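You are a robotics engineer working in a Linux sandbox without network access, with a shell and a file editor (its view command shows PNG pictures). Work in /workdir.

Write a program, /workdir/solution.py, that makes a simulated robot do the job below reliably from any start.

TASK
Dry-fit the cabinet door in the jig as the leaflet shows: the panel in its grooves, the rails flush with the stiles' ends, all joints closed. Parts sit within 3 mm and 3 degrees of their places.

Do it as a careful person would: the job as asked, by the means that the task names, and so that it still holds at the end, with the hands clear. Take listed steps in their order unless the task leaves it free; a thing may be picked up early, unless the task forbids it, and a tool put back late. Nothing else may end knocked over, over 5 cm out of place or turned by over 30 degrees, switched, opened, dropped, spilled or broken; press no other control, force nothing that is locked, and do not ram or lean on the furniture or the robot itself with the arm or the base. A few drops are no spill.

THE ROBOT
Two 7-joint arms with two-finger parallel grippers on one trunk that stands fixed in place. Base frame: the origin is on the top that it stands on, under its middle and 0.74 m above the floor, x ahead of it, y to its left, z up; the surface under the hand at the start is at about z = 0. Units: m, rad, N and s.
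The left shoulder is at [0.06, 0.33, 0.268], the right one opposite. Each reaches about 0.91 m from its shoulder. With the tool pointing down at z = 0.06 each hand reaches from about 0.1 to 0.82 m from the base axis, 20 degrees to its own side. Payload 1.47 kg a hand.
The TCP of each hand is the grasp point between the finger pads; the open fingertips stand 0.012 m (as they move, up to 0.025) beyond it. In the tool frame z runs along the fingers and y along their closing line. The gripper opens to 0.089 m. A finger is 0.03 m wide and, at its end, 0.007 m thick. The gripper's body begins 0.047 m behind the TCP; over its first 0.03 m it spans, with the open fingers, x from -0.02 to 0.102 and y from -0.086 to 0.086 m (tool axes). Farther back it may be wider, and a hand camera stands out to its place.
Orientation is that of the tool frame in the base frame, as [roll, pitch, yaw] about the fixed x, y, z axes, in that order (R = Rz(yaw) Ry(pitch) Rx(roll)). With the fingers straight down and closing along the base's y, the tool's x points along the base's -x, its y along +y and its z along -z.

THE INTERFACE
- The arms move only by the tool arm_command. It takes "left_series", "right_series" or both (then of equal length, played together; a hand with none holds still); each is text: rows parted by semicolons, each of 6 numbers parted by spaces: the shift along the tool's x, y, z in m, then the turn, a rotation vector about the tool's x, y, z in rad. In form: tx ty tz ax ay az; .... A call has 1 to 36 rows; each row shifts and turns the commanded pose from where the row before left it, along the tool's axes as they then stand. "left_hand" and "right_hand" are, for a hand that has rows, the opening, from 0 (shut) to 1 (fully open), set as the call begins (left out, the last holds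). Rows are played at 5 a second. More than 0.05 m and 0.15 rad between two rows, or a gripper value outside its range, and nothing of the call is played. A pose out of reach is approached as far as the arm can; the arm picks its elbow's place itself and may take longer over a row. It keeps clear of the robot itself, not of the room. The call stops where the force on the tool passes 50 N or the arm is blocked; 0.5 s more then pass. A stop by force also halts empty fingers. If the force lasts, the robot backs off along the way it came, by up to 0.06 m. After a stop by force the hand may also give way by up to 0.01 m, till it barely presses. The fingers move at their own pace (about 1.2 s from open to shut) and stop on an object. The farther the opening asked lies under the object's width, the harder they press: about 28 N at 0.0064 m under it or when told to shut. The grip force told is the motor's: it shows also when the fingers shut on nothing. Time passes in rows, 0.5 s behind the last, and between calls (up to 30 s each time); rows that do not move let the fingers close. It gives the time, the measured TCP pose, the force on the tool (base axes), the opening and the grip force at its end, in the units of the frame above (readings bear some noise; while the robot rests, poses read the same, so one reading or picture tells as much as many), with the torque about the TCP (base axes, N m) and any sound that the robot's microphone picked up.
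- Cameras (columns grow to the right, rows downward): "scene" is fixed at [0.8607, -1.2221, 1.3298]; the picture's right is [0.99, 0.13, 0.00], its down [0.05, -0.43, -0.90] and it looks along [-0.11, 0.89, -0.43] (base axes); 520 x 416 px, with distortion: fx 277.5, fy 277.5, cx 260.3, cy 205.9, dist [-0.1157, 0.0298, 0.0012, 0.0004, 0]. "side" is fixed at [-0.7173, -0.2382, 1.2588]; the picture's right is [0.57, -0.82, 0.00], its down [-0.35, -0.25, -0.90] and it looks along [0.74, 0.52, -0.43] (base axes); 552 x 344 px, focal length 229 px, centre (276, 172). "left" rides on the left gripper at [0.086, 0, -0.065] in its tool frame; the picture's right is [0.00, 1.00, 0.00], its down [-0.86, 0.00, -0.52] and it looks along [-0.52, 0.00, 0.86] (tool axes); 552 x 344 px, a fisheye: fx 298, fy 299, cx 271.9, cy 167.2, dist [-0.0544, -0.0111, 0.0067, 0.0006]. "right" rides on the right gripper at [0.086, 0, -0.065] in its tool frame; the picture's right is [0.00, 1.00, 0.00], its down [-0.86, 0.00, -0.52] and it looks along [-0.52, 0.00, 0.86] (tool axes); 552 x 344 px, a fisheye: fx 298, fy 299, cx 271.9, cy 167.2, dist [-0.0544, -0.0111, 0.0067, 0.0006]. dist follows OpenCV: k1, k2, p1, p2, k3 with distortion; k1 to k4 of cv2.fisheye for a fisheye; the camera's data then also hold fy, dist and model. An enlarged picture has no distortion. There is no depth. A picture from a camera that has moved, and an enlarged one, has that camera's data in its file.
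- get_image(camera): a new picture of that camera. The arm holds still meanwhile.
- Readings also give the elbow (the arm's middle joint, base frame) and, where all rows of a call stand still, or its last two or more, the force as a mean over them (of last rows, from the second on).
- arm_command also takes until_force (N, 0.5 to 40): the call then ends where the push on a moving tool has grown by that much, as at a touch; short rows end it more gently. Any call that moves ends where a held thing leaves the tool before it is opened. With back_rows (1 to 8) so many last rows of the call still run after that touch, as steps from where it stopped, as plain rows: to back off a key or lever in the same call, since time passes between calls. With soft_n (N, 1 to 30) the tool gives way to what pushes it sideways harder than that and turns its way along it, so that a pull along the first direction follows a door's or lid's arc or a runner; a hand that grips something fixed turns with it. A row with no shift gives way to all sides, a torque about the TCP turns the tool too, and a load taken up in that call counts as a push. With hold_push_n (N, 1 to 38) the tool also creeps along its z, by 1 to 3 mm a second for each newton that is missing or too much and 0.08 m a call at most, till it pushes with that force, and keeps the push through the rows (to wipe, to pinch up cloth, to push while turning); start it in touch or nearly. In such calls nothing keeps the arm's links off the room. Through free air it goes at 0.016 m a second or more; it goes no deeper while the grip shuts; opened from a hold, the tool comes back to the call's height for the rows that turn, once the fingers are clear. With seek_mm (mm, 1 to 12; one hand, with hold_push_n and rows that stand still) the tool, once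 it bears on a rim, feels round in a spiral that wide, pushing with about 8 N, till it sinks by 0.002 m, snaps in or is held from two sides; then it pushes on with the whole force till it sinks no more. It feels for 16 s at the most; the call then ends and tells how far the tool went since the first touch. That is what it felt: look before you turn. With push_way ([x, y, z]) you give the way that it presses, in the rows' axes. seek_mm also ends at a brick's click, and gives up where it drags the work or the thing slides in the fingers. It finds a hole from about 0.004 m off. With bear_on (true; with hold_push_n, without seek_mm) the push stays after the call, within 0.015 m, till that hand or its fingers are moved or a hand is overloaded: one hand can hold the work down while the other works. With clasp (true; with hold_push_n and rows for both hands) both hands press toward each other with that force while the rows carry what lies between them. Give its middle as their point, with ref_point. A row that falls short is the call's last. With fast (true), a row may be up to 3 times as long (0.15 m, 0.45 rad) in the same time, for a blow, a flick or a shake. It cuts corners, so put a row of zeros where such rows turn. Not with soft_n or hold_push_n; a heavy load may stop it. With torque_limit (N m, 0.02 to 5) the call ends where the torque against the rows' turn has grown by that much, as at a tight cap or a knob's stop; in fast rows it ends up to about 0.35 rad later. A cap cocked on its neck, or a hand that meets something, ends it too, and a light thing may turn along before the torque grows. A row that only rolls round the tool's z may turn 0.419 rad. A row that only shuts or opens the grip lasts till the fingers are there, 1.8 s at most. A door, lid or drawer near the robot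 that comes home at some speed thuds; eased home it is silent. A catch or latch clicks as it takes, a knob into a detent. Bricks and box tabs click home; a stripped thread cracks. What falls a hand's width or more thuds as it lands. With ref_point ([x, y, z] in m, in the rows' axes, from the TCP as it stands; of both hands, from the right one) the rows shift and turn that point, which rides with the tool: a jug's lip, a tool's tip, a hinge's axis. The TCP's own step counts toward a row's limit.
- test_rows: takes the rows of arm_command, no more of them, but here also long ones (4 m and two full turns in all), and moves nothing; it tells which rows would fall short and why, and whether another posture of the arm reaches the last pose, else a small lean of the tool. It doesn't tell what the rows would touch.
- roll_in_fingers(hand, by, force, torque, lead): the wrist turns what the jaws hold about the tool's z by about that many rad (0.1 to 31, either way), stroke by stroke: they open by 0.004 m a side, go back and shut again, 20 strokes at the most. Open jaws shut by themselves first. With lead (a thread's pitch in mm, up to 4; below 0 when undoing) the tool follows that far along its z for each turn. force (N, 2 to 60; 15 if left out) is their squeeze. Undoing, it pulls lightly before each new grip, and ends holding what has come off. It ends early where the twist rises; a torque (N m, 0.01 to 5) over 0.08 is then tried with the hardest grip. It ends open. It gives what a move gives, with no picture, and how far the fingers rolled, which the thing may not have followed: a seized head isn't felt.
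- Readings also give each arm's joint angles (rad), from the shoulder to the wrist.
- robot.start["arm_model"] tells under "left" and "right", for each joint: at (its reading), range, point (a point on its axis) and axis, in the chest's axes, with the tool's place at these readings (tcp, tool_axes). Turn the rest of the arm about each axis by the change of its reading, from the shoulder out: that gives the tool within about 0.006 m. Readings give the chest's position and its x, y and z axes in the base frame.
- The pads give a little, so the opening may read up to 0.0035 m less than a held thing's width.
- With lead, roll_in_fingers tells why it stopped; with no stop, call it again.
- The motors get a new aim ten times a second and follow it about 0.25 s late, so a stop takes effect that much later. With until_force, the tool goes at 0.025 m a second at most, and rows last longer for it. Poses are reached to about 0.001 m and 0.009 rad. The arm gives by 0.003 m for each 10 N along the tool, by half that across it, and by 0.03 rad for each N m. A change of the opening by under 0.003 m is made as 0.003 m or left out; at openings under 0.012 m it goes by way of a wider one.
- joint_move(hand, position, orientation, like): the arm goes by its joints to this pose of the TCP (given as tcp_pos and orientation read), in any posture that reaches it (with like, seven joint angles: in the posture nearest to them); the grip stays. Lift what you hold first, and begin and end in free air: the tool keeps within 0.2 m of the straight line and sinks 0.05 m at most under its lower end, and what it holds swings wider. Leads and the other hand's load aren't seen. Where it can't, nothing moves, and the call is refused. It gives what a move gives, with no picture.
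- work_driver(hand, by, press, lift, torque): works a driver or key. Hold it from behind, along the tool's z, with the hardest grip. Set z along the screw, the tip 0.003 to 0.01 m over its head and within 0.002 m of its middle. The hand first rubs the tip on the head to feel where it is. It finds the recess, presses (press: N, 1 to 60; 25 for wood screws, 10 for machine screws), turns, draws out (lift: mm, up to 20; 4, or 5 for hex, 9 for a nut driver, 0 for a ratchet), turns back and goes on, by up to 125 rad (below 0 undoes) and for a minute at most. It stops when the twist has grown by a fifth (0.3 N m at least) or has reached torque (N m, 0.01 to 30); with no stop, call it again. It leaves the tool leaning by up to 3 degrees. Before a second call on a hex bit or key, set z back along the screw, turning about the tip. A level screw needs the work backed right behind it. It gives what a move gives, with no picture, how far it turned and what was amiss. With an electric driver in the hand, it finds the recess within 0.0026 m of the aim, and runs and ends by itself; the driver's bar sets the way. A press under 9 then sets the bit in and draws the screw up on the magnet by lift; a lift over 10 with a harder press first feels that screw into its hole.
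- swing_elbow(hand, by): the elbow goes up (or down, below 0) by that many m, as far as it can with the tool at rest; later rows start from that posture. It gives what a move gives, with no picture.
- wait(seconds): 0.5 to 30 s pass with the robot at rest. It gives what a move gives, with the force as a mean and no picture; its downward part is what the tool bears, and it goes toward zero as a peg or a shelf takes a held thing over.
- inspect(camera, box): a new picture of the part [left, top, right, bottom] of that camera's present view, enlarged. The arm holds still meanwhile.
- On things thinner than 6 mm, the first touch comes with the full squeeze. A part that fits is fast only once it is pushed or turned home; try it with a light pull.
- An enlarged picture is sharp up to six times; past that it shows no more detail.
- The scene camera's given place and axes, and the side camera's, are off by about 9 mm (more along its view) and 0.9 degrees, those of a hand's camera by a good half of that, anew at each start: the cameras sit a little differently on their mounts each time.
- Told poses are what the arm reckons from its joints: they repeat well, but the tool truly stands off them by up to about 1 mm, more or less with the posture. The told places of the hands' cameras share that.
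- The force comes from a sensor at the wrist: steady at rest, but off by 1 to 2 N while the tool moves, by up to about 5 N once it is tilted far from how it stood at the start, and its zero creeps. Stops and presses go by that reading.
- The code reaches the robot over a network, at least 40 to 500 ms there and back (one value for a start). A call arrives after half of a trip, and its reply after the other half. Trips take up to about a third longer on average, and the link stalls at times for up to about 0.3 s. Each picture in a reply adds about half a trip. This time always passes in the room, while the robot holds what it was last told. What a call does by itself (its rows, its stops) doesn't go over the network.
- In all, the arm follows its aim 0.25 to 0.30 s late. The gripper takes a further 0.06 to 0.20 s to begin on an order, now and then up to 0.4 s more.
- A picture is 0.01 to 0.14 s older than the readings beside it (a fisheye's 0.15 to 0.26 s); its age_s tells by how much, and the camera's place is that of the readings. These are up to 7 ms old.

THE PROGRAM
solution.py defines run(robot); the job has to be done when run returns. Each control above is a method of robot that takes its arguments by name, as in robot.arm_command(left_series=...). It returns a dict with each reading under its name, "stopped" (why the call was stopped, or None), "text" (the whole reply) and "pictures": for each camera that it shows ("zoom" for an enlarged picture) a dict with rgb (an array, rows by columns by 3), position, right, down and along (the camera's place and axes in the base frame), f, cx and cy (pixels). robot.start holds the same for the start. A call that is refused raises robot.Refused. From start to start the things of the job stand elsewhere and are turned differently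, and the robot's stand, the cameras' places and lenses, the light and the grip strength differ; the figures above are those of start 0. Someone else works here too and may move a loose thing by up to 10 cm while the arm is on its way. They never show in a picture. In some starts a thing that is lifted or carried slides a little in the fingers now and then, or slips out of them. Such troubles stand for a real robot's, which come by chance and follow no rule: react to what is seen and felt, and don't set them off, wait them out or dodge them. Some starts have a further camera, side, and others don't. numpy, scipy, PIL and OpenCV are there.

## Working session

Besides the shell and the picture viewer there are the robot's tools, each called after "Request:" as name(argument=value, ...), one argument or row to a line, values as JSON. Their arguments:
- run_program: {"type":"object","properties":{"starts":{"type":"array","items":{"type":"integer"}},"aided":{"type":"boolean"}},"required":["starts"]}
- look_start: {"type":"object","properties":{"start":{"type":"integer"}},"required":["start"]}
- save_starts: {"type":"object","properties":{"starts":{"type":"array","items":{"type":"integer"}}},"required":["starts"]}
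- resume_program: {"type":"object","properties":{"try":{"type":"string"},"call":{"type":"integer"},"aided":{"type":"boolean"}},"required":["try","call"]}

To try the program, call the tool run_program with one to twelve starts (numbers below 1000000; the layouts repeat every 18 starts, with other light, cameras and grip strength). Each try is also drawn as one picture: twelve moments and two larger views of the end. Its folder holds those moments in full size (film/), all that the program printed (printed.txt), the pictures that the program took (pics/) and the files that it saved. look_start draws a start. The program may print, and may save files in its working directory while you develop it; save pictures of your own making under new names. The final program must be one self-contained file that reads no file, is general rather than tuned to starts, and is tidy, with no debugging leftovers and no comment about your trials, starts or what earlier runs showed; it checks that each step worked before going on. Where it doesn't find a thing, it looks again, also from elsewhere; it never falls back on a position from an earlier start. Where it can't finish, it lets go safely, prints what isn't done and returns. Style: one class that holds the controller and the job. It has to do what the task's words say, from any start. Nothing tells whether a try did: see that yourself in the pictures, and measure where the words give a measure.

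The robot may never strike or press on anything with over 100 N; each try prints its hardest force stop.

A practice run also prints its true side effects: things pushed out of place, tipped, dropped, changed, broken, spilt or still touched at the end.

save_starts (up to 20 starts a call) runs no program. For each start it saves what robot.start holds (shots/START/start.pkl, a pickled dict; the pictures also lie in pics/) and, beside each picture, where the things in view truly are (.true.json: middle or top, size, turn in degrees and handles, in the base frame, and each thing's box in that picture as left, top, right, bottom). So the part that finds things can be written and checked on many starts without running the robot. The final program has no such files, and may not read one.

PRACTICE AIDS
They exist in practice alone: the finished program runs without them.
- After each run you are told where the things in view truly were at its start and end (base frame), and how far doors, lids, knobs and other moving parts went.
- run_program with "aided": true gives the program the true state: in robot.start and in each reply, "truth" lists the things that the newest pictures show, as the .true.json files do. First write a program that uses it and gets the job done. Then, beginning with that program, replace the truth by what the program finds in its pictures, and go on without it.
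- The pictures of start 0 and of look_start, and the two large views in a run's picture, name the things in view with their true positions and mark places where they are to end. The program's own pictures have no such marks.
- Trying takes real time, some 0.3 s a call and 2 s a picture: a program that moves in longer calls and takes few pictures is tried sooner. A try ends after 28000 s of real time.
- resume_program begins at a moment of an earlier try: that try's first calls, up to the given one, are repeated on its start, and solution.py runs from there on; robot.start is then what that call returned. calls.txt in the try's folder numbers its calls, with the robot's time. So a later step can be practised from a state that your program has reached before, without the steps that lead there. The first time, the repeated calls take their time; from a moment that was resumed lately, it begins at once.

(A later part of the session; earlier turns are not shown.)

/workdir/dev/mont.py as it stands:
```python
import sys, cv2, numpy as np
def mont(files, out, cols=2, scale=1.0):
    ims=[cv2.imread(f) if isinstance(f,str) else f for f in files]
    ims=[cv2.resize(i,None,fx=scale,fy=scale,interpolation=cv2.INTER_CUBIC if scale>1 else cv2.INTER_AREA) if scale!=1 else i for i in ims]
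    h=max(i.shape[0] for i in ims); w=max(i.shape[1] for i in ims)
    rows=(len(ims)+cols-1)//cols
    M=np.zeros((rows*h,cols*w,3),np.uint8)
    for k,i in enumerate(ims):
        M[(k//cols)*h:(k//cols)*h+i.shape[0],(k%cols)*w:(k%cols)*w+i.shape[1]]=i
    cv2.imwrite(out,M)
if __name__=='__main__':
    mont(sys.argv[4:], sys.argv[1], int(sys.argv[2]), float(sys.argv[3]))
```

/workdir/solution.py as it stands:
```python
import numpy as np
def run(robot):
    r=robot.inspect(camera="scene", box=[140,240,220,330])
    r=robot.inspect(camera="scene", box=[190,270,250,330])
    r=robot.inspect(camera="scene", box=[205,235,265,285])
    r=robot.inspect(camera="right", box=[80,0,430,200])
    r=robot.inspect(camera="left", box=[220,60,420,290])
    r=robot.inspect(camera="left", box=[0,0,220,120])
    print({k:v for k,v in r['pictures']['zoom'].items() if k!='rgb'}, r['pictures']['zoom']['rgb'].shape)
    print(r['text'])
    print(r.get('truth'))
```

View /workdir/view/a.png

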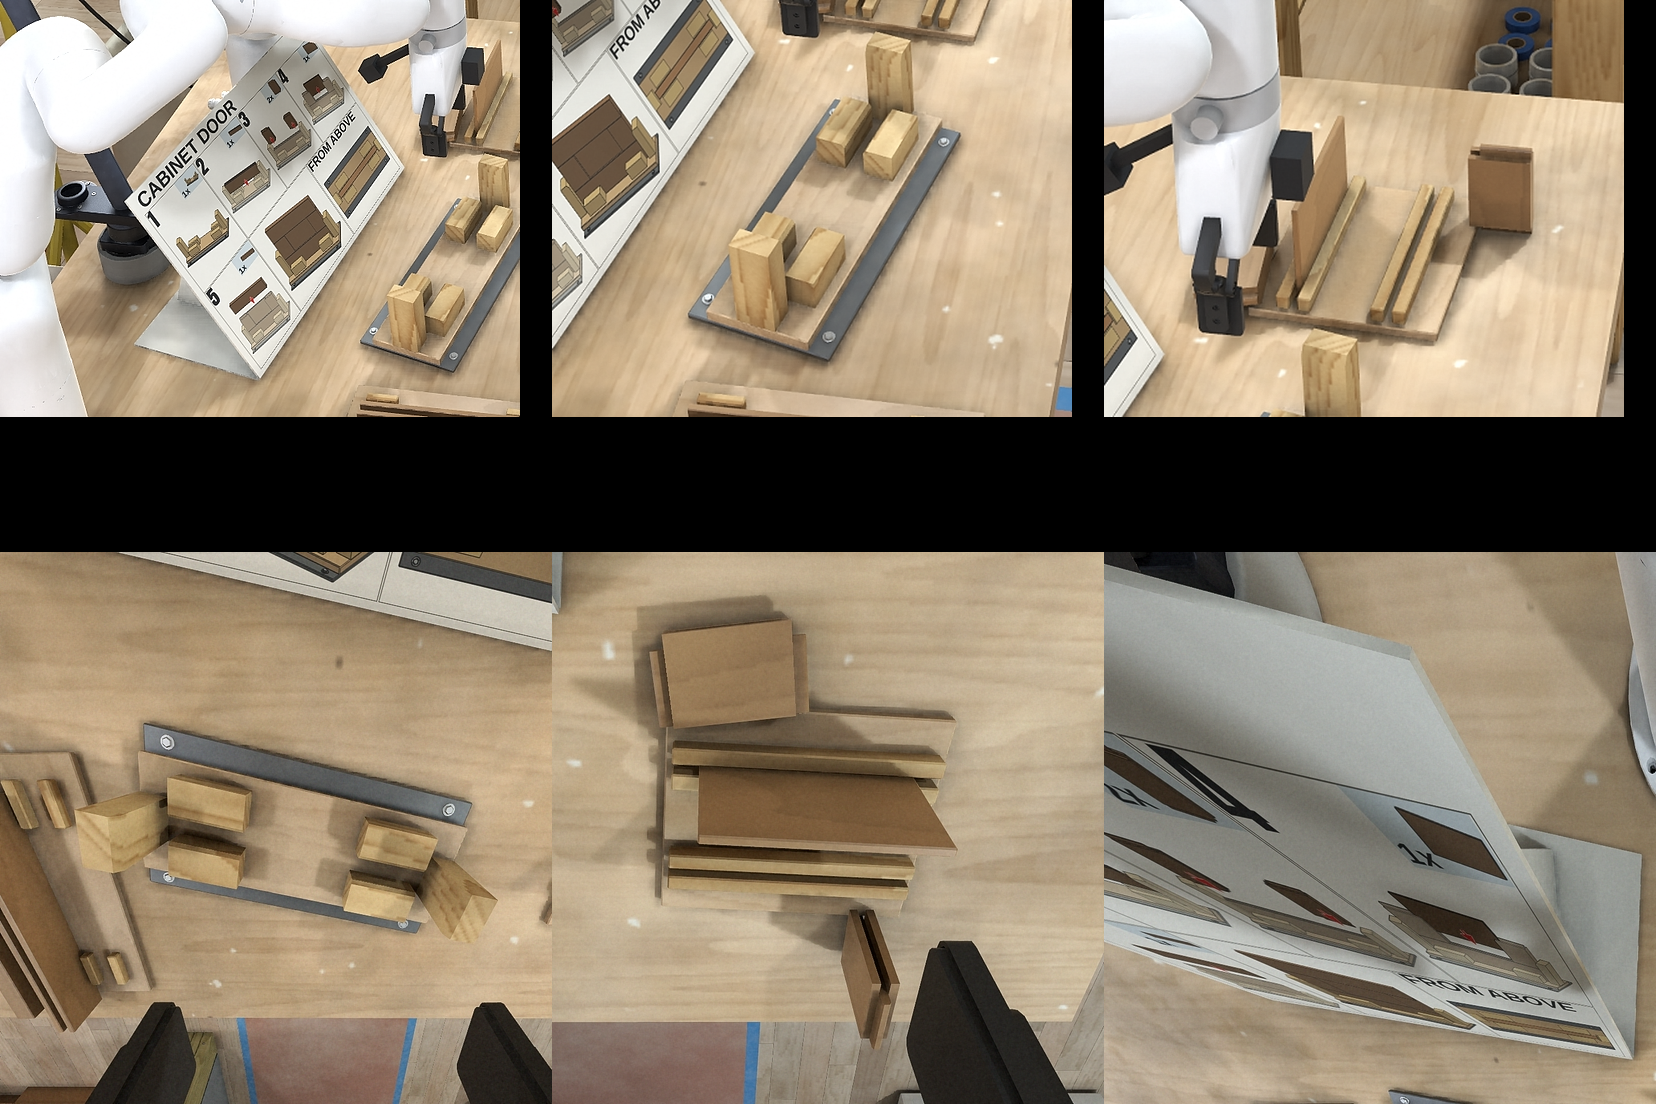

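```bash
cd /workdir; cat > dev/base0.py <<'EOF'
import numpy as np, cv2, pickle
from scipy.spatial.transform import Rotation as Rot
def down(yaw, lean=0.0):
    return Rot.from_euler('z',yaw).as_matrix() @ np.diag([-1.,1.,-1.]) @ Rot.from_euler('y',lean).as_matrix()
class B:
    def __init__(s, robot):
        s.r=robot; s.last=robot.start
    def pose(s,h):
        return np.array(s.last[h+'_tcp_pos']), Rot.from_euler('xyz',s.last[h+'_orientation']).as_matrix()
    def rows(s,h,p,R,step=0.03,turn=0.12):
        p0,R0=s.pose(h)
        rv=Rot.from_matrix(R0.T@R).as_rotvec()
        n=int(max(1,np.ceil(np.linalg.norm(p-p0)/step),np.ceil(np.linalg.norm(rv)/turn)))
        out=[]
        for i in range(n):
            Ri=R0@Rot.from_rotvec(rv*i/n).as_matrix()
            out.append(np.r_[Ri.T@(p-p0)/n, rv/n])
        return out
    def move(s,h,p,R=None,grip=None,step=0.03,**kw):
        p=np.array(p,float)
        if R is None: R=s.pose(h)[1]
        rows=s.rows(h,p,R,step)
        for i in range(0,len(rows),36):
            a={h+'_series':';'.join(' '.join('%.6f'%v for v in r) for r in rows[i:i+36])}
            if grip is not None: a[h+'_hand']=grip
            s.last=s.r.arm_command(**a,**kw)
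        q,Q=s.pose(h)
        print(h,'t',s.last['time_s'],'err',np.round((q-p)*1e3,1),np.round(Rot.from_matrix(R.T@Q).as_rotvec(),4),s.last['stopped'],s.last[h+'_joint angles'],'F',s.last[h+'_contact_force'],'w',s.last[h+'_grip_width'],list(s.last['pictures']))
        return s.last
EOF
cat dev/base0.py - > solution.py <<'EOF'
def run(robot):
    b=B(robot)
    b.move('right',[0.46,0.02,0.30],down(-1.5))
    print(b.last['text'])
    b.move('right',[0.44,0.0,0.26],down(-3.14-0.17,-0.3))
    robot.inspect(camera='right',box=[90,20,460,290])
    robot.inspect(camera='right',box=[100,20,280,150])
    robot.inspect(camera='right',box=[270,20,450,150])
    robot.inspect(camera='right',box=[100,110,280,240])
    robot.inspect(camera='right',box=[270,110,450,240])
EOF
```

```text
(no output)
```

Request:
run_program(
  starts=[0],
  aided=true,
)

```text
start 0: the program ran to its end; ended at 8 s after 7 calls; force stops 0; side effects: none; picture: runs/003_start0/film.png
truly, at the start (base frame, m): door jig middle [0.466, 0.02, 0.055], turned -102.0 degrees; grooved stile middle [0.539, -0.248, 0.038], turned -179.0 degrees; tenoned rail middle [0.585, 0.444, 0.047], turned 179.0 degrees; tenoned rail middle [0.362, 0.337, 0.015], turned -174.0 degrees; thin door panel middle [0.43, 0.389, 0.056], turned 86.0 degrees; grooved stile middle [0.518, -0.283, 0.038], turned -180.0 degrees; leaflet middle [0.197, 0.043, 0.133], turned 80.0 degrees; rail board middle [0.475, 0.386, 0.012], turned 86.0 degrees; stile board middle [0.518, -0.248, 0.011], turned 90.0 degrees
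truly, at the end (base frame, m): door jig middle [0.466, 0.02, 0.055], turned -102.0 degrees; grooved stile middle [0.539, -0.248, 0.038], turned -179.0 degrees; tenoned rail middle [0.585, 0.444, 0.047], turned 179.0 degrees; tenoned rail middle [0.362, 0.337, 0.015], turned -174.0 degrees; thin door panel middle [0.43, 0.389, 0.056], turned 86.0 degrees; grooved stile middle [0.518, -0.283, 0.038], turned -180.0 degrees; leaflet middle [0.197, 0.043, 0.133], turned 80.0 degrees; rail board middle [0.475, 0.386, 0.012], turned 86.0 degrees; stile board middle [0.518, -0.248, 0.011], turned 90.0 degrees
right t 3.3 err [ 0.4  0.5 -1.1] [-0.0036  0.     -0.0004] None [0.702, 0.182, 0.019, 1.614, -0.005, 1.342, -0.92] F [-0.1, 0.0, -0.1] w 0.0888 []
time_s: 3.3
left_tcp_pos: [0.3341, 0.3203, 0.3014]
left_orientation: [3.141, 0.0, -3.141]
left_contact_force: [-0.2, -0.1, -0.1]
left_torque: [0.02, -0.03, 0.0]
left_grip_width: 0.0888
left_finger_force: 0.0
left_joint angles: [-0.646, -0.826, 0.464, 2.421, 0.335, 1.496, 2.796]
left_elbow: [-0.0721, 0.201, 0.5008]
right_tcp_pos: [0.4604, 0.0205, 0.2989]
right_orientation: [3.138, 0.0, 1.642]
right_contact_force: [-0.1, 0.0, -0.1]
right_torque: [-0.01, -0.01, 0.0]
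right_grip_width: 0.0888
right_finger_force: 0.1
right_joint angles: [0.702, 0.182, 0.019, 1.614, -0.005, 1.342, -0.92]
right_elbow: [0.1389, -0.2619, 0.5469]
right joints allow a turn about the tool's z of: [4.014, -2.094]
chest position: [0.0, -0.0002, 0.268]
chest axes: [[1.0, 0.0, 0.0], [0.0, 1.0, 0.0], [0.0, 0.0, 1.0]]
right t 7.1 err [-0.2  0.3  0.8] [-0.0008  0.001   0.0025] None [0.723, 0.269, -0.124, 1.592, 0.237, 1.504, 0.728] F [0.2, 0.1, 0.0] w 0.0888 []
```

```bash
cd /workdir; python3 dev/mont.py view/a.png 3 1 runs/003_start0/pics/00[1-9]_zoom.png
```

```text
(no output)
```

View /workdir/view/a.png

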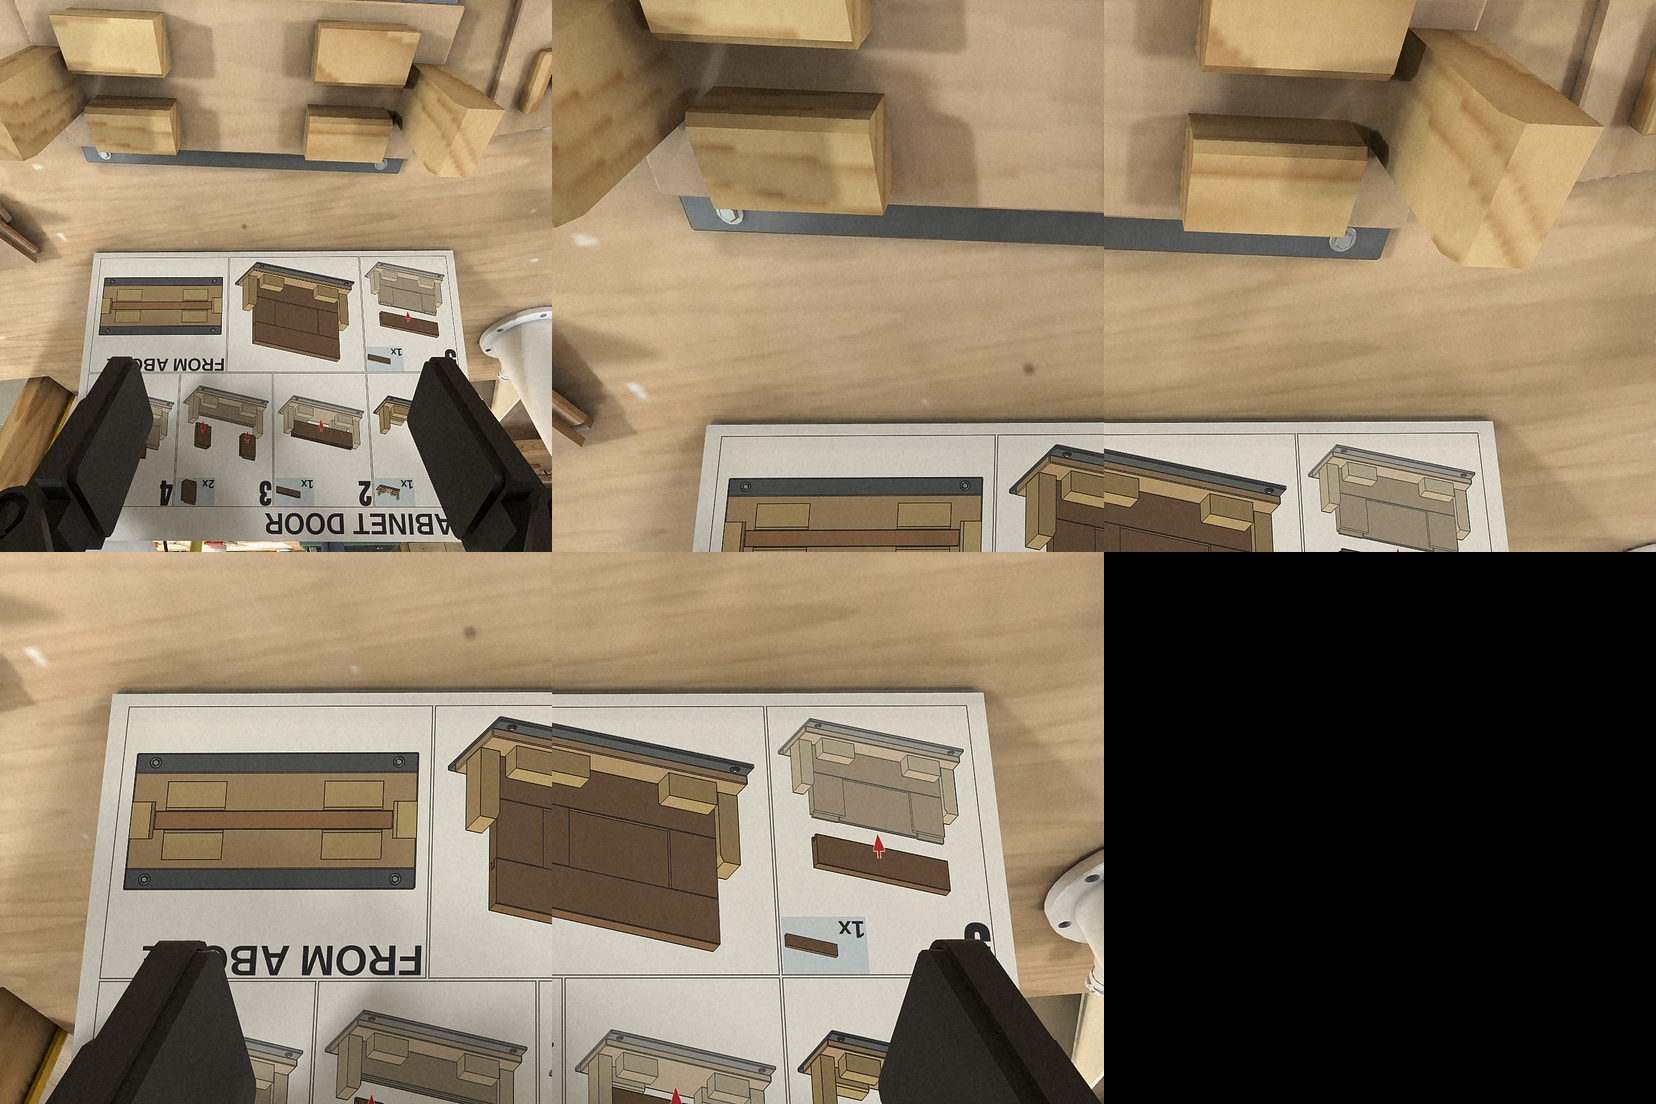

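```bash
cd /workdir; python3 dev/mont.py view/a.png 3 1 $(for s in 1 3 4 5 7 8 10 11 12 13 15 17; do echo shots/$s/pics/000_left.png; done); python3 dev/mont.py view/b.png 3 1 $(for s in 1 2 3 5 6 9 11 13 14 15 16 17; do echo shots/$s/pics/000_right.png; done); for s in 0 1 2 3 4 5 6 7; do cat shots/$s/pics/000_left.json | cut -d'"' -f10-; echo; python3 -c "
import cv2;print(cv2.imread('shots/$s/pics/000_left.png').shape,cv2.imread('shots/$s/pics/000_scene.png').shape)"; done
```

```text
f": 298.0, "cx": 271.9, "cy": 167.2, "fy": 299.0, "dist": [-0.0544, -0.0111, 0.0067, 0.0006], "model": "fisheye", "age_s": 0.171}

(344, 552, 3) (416, 520, 3)
f": 298.0, "cx": 271.9, "cy": 167.2, "fy": 299.0, "dist": [-0.0544, -0.0111, 0.0067, 0.0006], "model": "fisheye", "age_s": 0.194}

(344, 552, 3) (416, 520, 3)
f": 298.0, "cx": 271.9, "cy": 167.2, "fy": 299.0, "dist": [-0.0544, -0.0111, 0.0067, 0.0006], "model": "fisheye", "age_s": 0.18}

(344, 552, 3) (416, 520, 3)
f": 298.0, "cx": 271.9, "cy": 167.2, "fy": 299.0, "dist": [-0.0544, -0.0111, 0.0067, 0.0006], "model": "fisheye", "age_s": 0.21}

(344, 552, 3) (416, 520, 3)
f": 298.0, "cx": 271.9, "cy": 167.2, "fy": 299.0, "dist": [-0.0544, -0.0111, 0.0067, 0.0006], "model": "fisheye", "age_s": 0.22}

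(344, 552, 3) (416, 520, 3)
f": 298.0, "cx": 271.9, "cy": 167.2, "fy": 299.0, "dist": [-0.0544, -0.0111, 0.0067, 0.0006], "model": "fisheye", "age_s": 0.222}

(344, 552, 3) (416, 520, 3)
f": 298.0, "cx": 271.9, "cy": 167.2, "fy": 299.0, "dist": [-0.0544, -0.0111, 0.0067, 0.0006], "model": "fisheye", "age_s": 0.18}

(344, 552, 3) (416, 520, 3)
f": 298.0, "cx": 271.9, "cy": 167.2, "fy": 299.0, "dist": [-0.0544, -0.0111, 0.0067, 0.0006], "model": "fisheye", "age_s": 0.252}

(344, 552, 3) (416, 520, 3)
```

View /workdir/view/a.png

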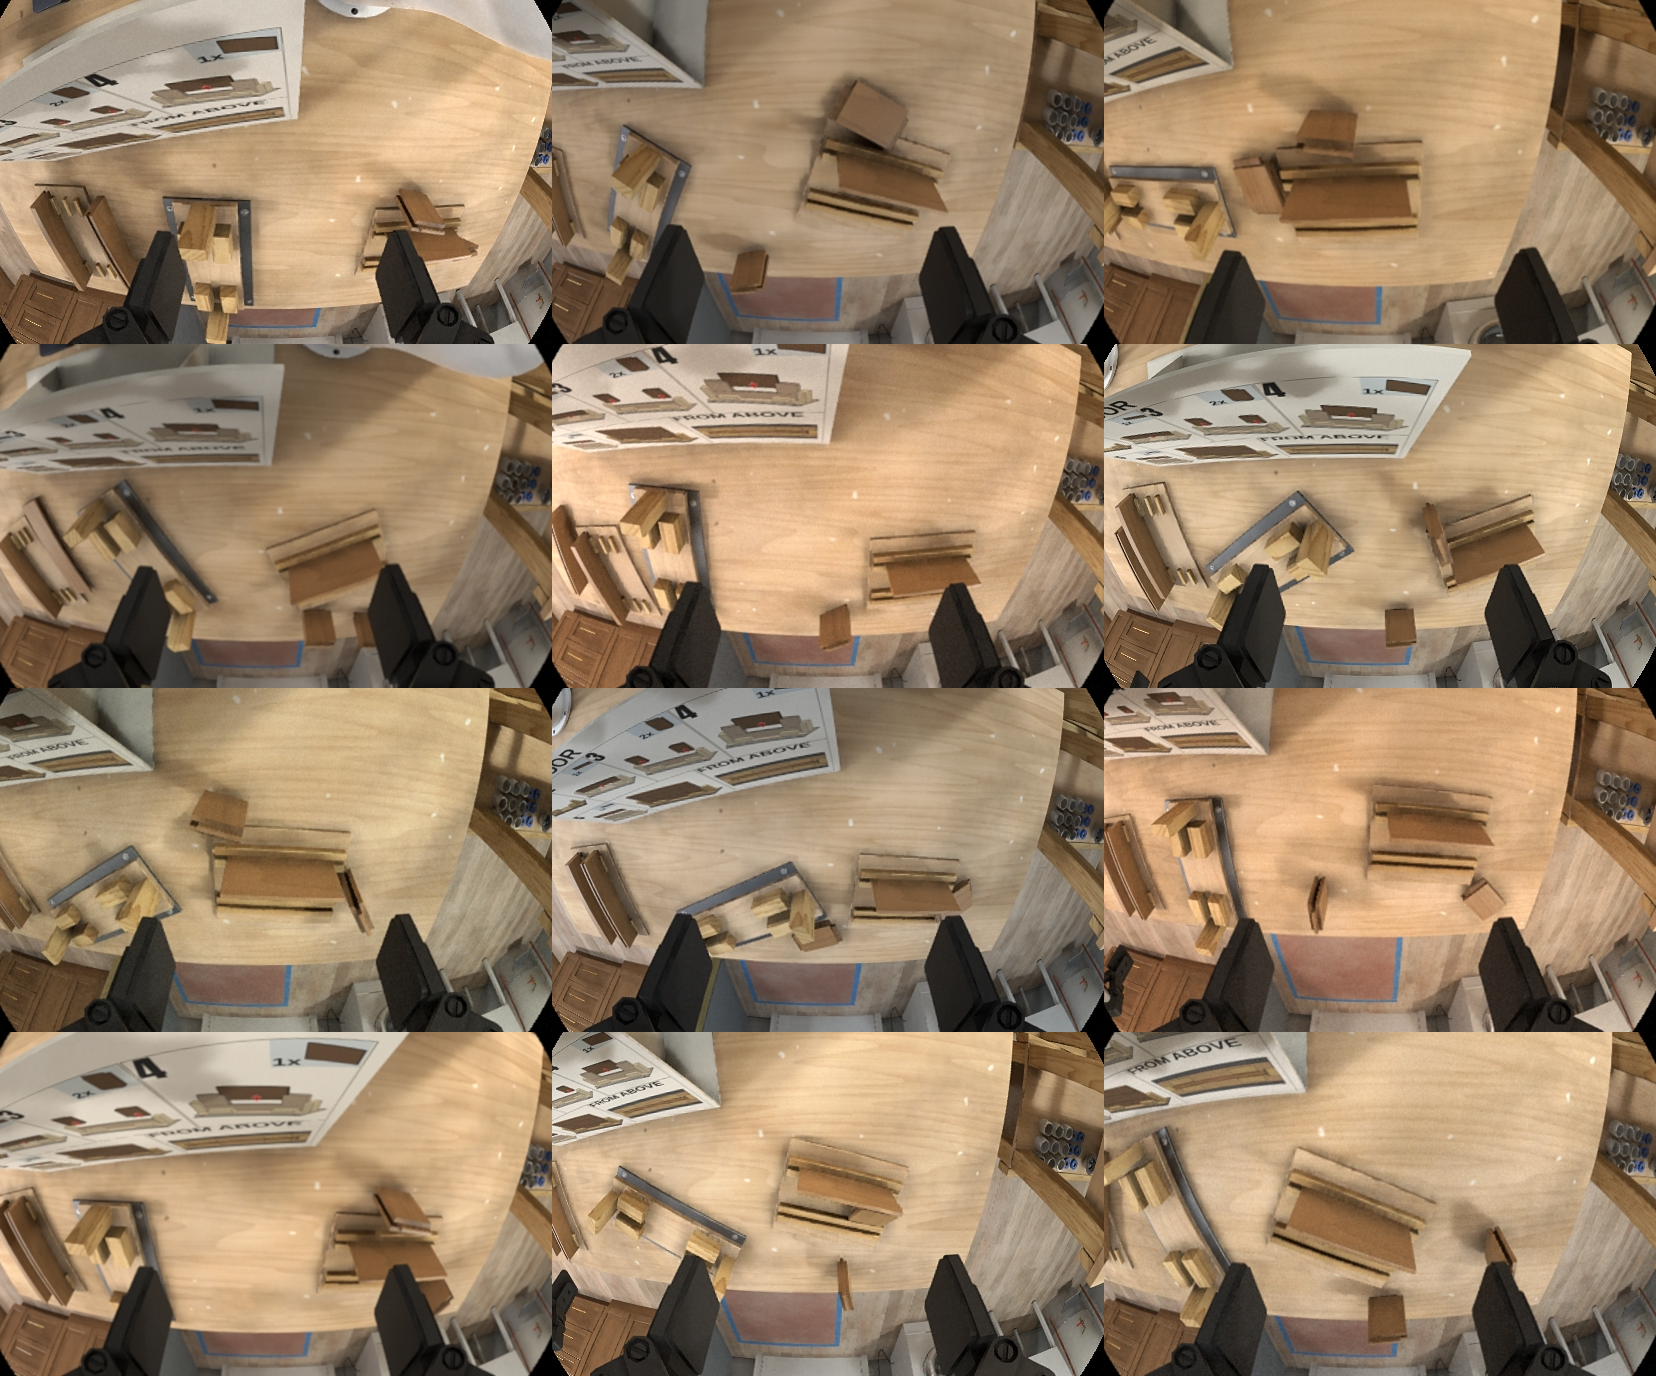

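View /workdir/view/b.png

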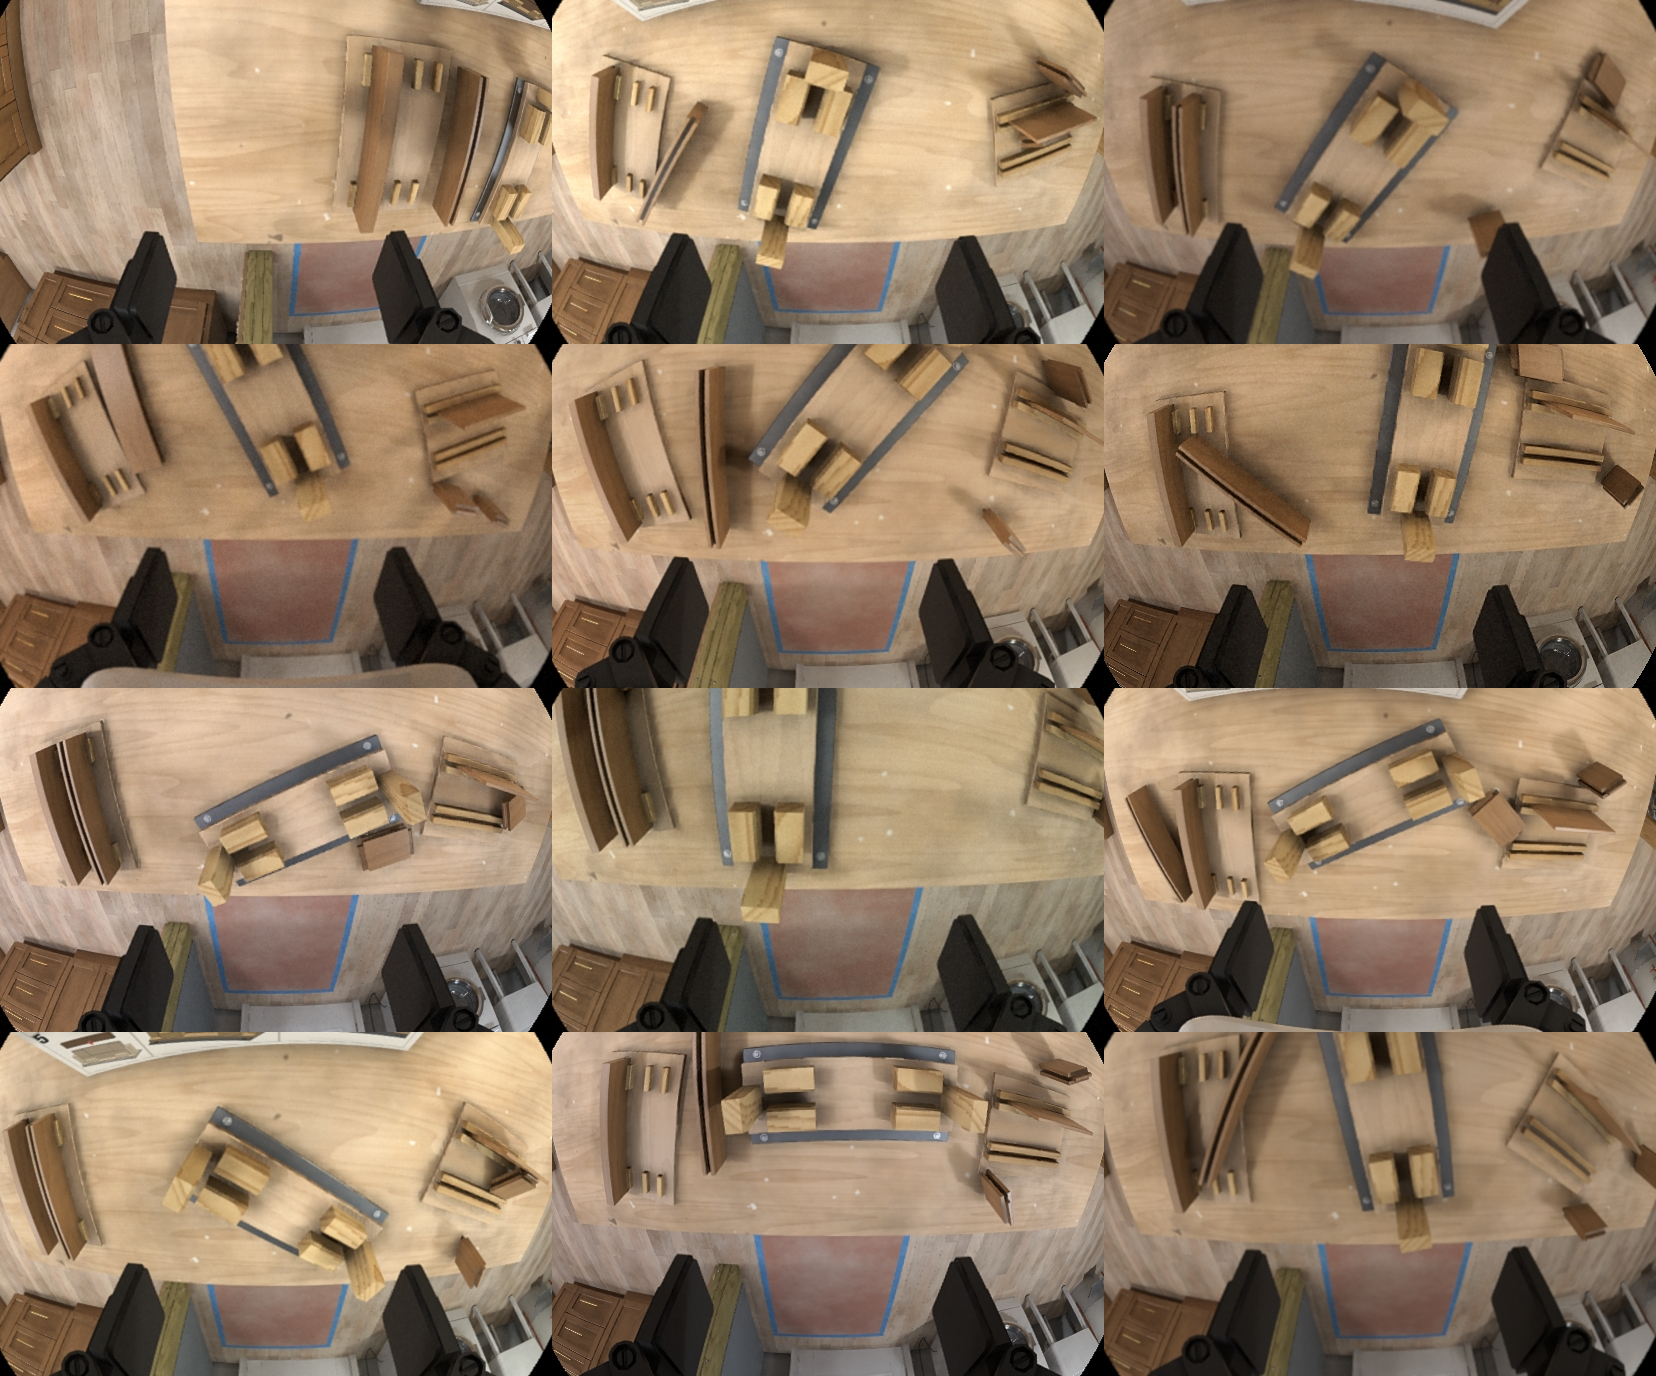

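```bash
cd /workdir
python3 -c "
import pickle,numpy as np
from scipy.spatial.transform import Rotation as Rot
for s in range(18):
    d=pickle.load(open(f'shots/{s}/start.pkl','rb'))
    o=[]
    for h in ('left','right'):
        R=Rot.from_euler('xyz',d[h+'_orientation']).as_matrix();p=d['pictures'][h]
        o+=[np.round(R.T@(p['position']-d[h+'_tcp_pos']),4),np.round(R.T@p['along'],4),p['f']]
    print(s,*o)
"
cat >> dev/base0.py <<'EOF'
    def view(s,h,target,yaw,lean,dist,half,roll=0.0,grip=None,off=0.33):
        R=down(yaw,lean)@Rot.from_euler('x',roll).as_matrix()
        ray=R@np.array([-np.sin(off),0,np.cos(off)])
        p=np.array(target)-ray*dist-R@np.array([0.086,0,-0.065])
        s.move(h,p,R,grip=grip)
        s.last=s.r.wait(seconds=0.5)
        v=167.2+299*(off-0.543); a=298*np.arctan(half/dist)
        return s.snap(h,[272-a,max(0,v-a),272+a,v+a])
    def snap(s,h,box):
        r=s.r.inspect(camera=h,box=[int(x) for x in box])
        z=r['pictures']['zoom']; z['tool']=s.pose(h); z['hand']=h; z['joints']=s.last[h+'_joint angles']
        if not hasattr(s,'pics'): s.pics=[]; print(list(r.keys()))
        s.pics.append(z); print(box,z['f'],z['cx'],z['cy'],r['text'])
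EOF
cat dev/base0.py - > solution.py <<'EOF'
def run(robot):
    b=B(robot)
    J=np.array([0.466,0.02,0.05]); a=np.radians(-102); u=np.array([np.cos(a),np.sin(a),0])
    b.view('right',J,-0.2,0,0.36,0.18)
    b.view('right',J+0.1*u,-0.8,-0.4,0.26,0.08)
    b.view('right',J+0.1*u,-1.78,-0.5,0.26,0.08)
    b.view('right',[0.62,-0.26,0.04],-2.4,-0.6,0.24,0.05)
    b.view('right',[0.64,-0.26,0.04],-3.1,-0.6,0.22,0.05)
    b.view('right',J+0.1*u,-3.35,-0.5,0.26,0.08)
    b.view('right',J,-4.5,-0.2,0.36,0.18)
    b.view('right',[0.52,-0.25,0.03],-3.5,0,0.36,0.17)
    b.view('left',[0.585,0.444,0.05],-0.3,-0.1,0.22,0.05)
    b.view('left',[0.585,0.444,0.05],-1.6,-0.6,0.22,0.06)
    b.view('left',[0.362,0.337,0.015],-1.4,-0.5,0.24,0.06)
    b.view('left',[0.585,0.444,0.05],-2.9,-0.6,0.22,0.06)
    pickle.dump(b.pics,open('pics.pkl','wb'))
EOF
```

```text
0 [ 0.0868 -0.0002 -0.064 ] [-5.165e-01 -2.000e-04  8.563e-01] 298.0 [ 0.0864 -0.0006 -0.0645] [-0.5168  0.0014  0.8561] 298.0
1 [ 0.0862  0.0007 -0.0639] [-5.184e-01 -2.000e-04  8.551e-01] 298.0 [ 0.0867  0.0007 -0.0648] [-5.174e-01  5.000e-04  8.557e-01] 298.0
2 [ 0.0861  0.0005 -0.0639] [-5.156e-01  2.000e-04  8.569e-01] 298.0 [ 0.0871  0.0007 -0.0647] [-0.5158 -0.001   0.8567] 298.0
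3 [ 0.0857 -0.0005 -0.0639] [-0.5172  0.0015  0.8559] 298.0 [ 0.0853  0.0005 -0.065 ] [-0.516   0.0013  0.8566] 298.0
4 [ 0.0868 -0.0006 -0.0637] [-0.5174  0.001   0.8558] 298.0 [ 0.0859 -0.0007 -0.0646] [-5.174e-01  8.000e-04  8.557e-01] 298.0
5 [ 0.087   0.0001 -0.0639] [-0.5175 -0.0011  0.8557] 298.0 [ 0.0889 -0.0007 -0.0634] [-0.5176 -0.0015  0.8556] 298.0
6 [ 0.0868 -0.0003 -0.0639] [-0.5177  0.0014  0.8555] 298.0 [ 0.0864 -0.0007 -0.0646] [-0.5181  0.0023  0.8553] 298.0
7 [ 0.086  -0.0005 -0.0639] [-5.173e-01  3.000e-04  8.558e-01] 298.0 [ 0.0858  0.0001 -0.0645] [-5.183e-01  6.000e-04  8.552e-01] 298.0
8 [ 0.0857  0.0002 -0.0636] [-5.166e-01 -2.000e-04  8.563e-01] 298.0 [ 0.0857  0.0012 -0.0644] [-5.173e-01 -8.000e-04  8.559e-01] 298.0
9 [ 0.0867  0.0001 -0.0638] [-0.5183  0.0009  0.8552] 298.0 [ 0.087   0.0001 -0.0647] [-0.5175 -0.0011  0.8557] 298.0
10 [ 0.0857  0.0005 -0.0637] [-5.17e-01  8.00e-04  8.56e-01] 298.0 [ 0.0865  0.0011 -0.0647] [-5.181e-01  5.000e-04  8.554e-01] 298.0
11 [ 0.0864 -0.0004 -0.0639] [-0.5174 -0.0018  0.8557] 298.0 [ 0.0861 -0.0008 -0.0645] [-0.5177 -0.0016  0.8555] 298.0
12 [ 0.0861 -0.0007 -0.0638] [-0.5182 -0.0011  0.8552] 298.0 [ 0.0853  0.0002 -0.0644] [-5.177e-01 -6.000e-04  8.556e-01] 298.0
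13 [ 0.086   0.0006 -0.064 ] [-5.185e-01 -8.000e-04  8.551e-01] 298.0 [ 0.0871  0.0008 -0.0645] [-0.518  -0.001   0.8553] 298.0
14 [ 0.0862  0.0009 -0.0638] [-5.172e-01  2.000e-04  8.558e-01] 298.0 [ 0.0838  0.0004 -0.0591] [-0.5177  0.001   0.8556] 298.0
15 [ 0.0857  0.0005 -0.064 ] [-5.154e-01  2.000e-04  8.570e-01] 298.0 [ 0.0866  0.0012 -0.0644] [-5.156e-01 -2.000e-04  8.567e-01] 298.0
16 [ 0.0857 -0.0001 -0.064 ] [-0.5162  0.0011  0.8564] 298.0 [ 0.0859  0.0012 -0.0645] [-0.5166  0.0018  0.8561] 298.0
17 [ 0.0861  0.0001 -0.0641] [-5.162e-01  7.000e-04  8.564e-01] 298.0 [ 0.0869  0.0003 -0.0649] [-5.159e-01 -1.000e-04  8.567e-01] 298.0
```

Request:
run_program(
  starts=[0],
  aided=true,
)

```text
start 0: the program ran to its end; ended at 39 s after 36 calls; force stops 0; side effects: none; picture: runs/004_start0/film.png
truly, at the start (base frame, m): door jig middle [0.466, 0.02, 0.055], turned -102.0 degrees; grooved stile middle [0.539, -0.248, 0.038], turned -179.0 degrees; tenoned rail middle [0.585, 0.444, 0.047], turned 179.0 degrees; tenoned rail middle [0.362, 0.337, 0.015], turned -174.0 degrees; thin door panel middle [0.43, 0.389, 0.056], turned 86.0 degrees; grooved stile middle [0.518, -0.283, 0.038], turned -180.0 degrees; leaflet middle [0.197, 0.043, 0.133], turned 80.0 degrees; rail board middle [0.475, 0.386, 0.012], turned 86.0 degrees; stile board middle [0.518, -0.248, 0.011], turned 90.0 degrees
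truly, at the end (base frame, m): door jig middle [0.466, 0.02, 0.055], turned -102.0 degrees; grooved stile middle [0.539, -0.248, 0.038], turned -179.0 degrees; tenoned rail middle [0.585, 0.444, 0.047], turned 179.0 degrees; tenoned rail middle [0.362, 0.337, 0.015], turned -174.0 degrees; thin door panel middle [0.43, 0.389, 0.056], turned 86.0 degrees; grooved stile middle [0.518, -0.283, 0.038], turned -180.0 degrees; rail board middle [0.475, 0.386, 0.012], turned 86.0 degrees; stile board middle [0.518, -0.248, 0.011], turned 90.0 degrees; leaflet middle [0.197, 0.043, 0.133], turned 80.0 degrees
1 479.5 2.67 times; it has an f, cx and cy of its own
right t 21.9 err [-0.2 -0.  -0.2] [ 0.0005 -0.006  -0.0053] None [0.815, 0.023, -0.346, 1.794, 0.215, 1.279, 1.766] F [0.2, -0.2, 0.0] w 0.0888 []
[np.float64(133.83301251775978), 0, np.float64(410.1669874822402), np.float64(241.6799874822402)] 461.6 276.7 377.8 1.55 times; it has an f, cx and cy of its own
right t 25.6 err [-0.2 -0.2  0.9] [-0.0056  0.004   0.0006] None [0.595, 0.052, -0.466, 1.761, 0.017, 1.333, 0.487] F [0.0, 0.1, 0.0] w 0.0888 []
[np.float64(140.52851483633577), 0, np.float64(403.4714851636642), np.float64(234.9844851636642)] 492.1 276.8 389.6 1.65 times; it has an f, cx and cy of its own
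left t 28.7 err [-238.8 -111.9   93.6] [-0.0181  0.0909 -0.2659] stopped in row 3 (left hand): the arm was blocked (upper arm on something outside); the commanded pose is now the measured one [-0.656, -0.782, 0.469, 2.445, 0.328, 1.421, 2.751] F [0.1, 0.5, 0.1] w 0.0888 []
[np.float64(205.40397286009136), np.float64(36.916972860091334), np.float64(338.59602713990864), np.float64(170.10902713990862)] 1113.1 277.3 541.0 3.74 times; it has an f, cx and cy of its own
left t 31.9 err [-238.5 -171.3  101.3] [-0.4561  0.4426 -1.4338] stopped in row 3 (left hand): the arm was blocked (upper arm on something outside); the commanded pose is now the measured one [-0.639, -0.775, 0.431, 2.485, 0.333, 1.368, 2.649] F [0.2, 0.2, 0.1] w 0.0888 []
[np.float64(192.65688935302427), np.float64(24.16988935302423), np.float64(351.34311064697573), np.float64(182.8561106469757)] 908.2 277.3 500.6 3.05 times; it has an f, cx and cy of its own
left t 35.3 err [ -0.8 -31.4  56.6] [-0.158   0.188  -0.6057] stopped in row 8 (left hand): the arm was blocked; the commanded pose is now the measured one [-0.471, -0.675, 0.099, 2.679, 0.389, 1.134, 1.815] F [0.2, 0.1, -0.4] w 0.0888 []
[np.float64(198.9963583881945), np.float64(30.509358388194457), np.float64(345.0036416118055), np.float64(176.51664161180548)] 996.1 277.4 517.7 3.34 times; it has an f, cx and cy of its own
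left t 37.5 err [-300.4  -85.8   42.9] [-0.8571  0.1117 -1.9225] stopped in row 2 (left hand): the arm was blocked (upper arm on something outside); the commanded pose is now the measured one [-0.468, -0.675, 0.098, 2.676, 0.389, 1.129, 1.803] F [0.0, 0.1, -0.4] w 0.0888 []
[np.float64(192.65688935302427), np.float64(24.16988935302423), np.float64(351.34311064697573), np.float64(182.8561106469757)] 908.2 277.3 500.6 3.05 times; it has an f, cx and cy of its own
```

```bash
cd /workdir; ls runs/004_start0; python3 dev/mont.py view/a.png 3 1 runs/004_start0/pics/*_zoom.png
```

```text
calls.txt
film
film.png
pics
pics.pkl
printed.txt
solution.py
```

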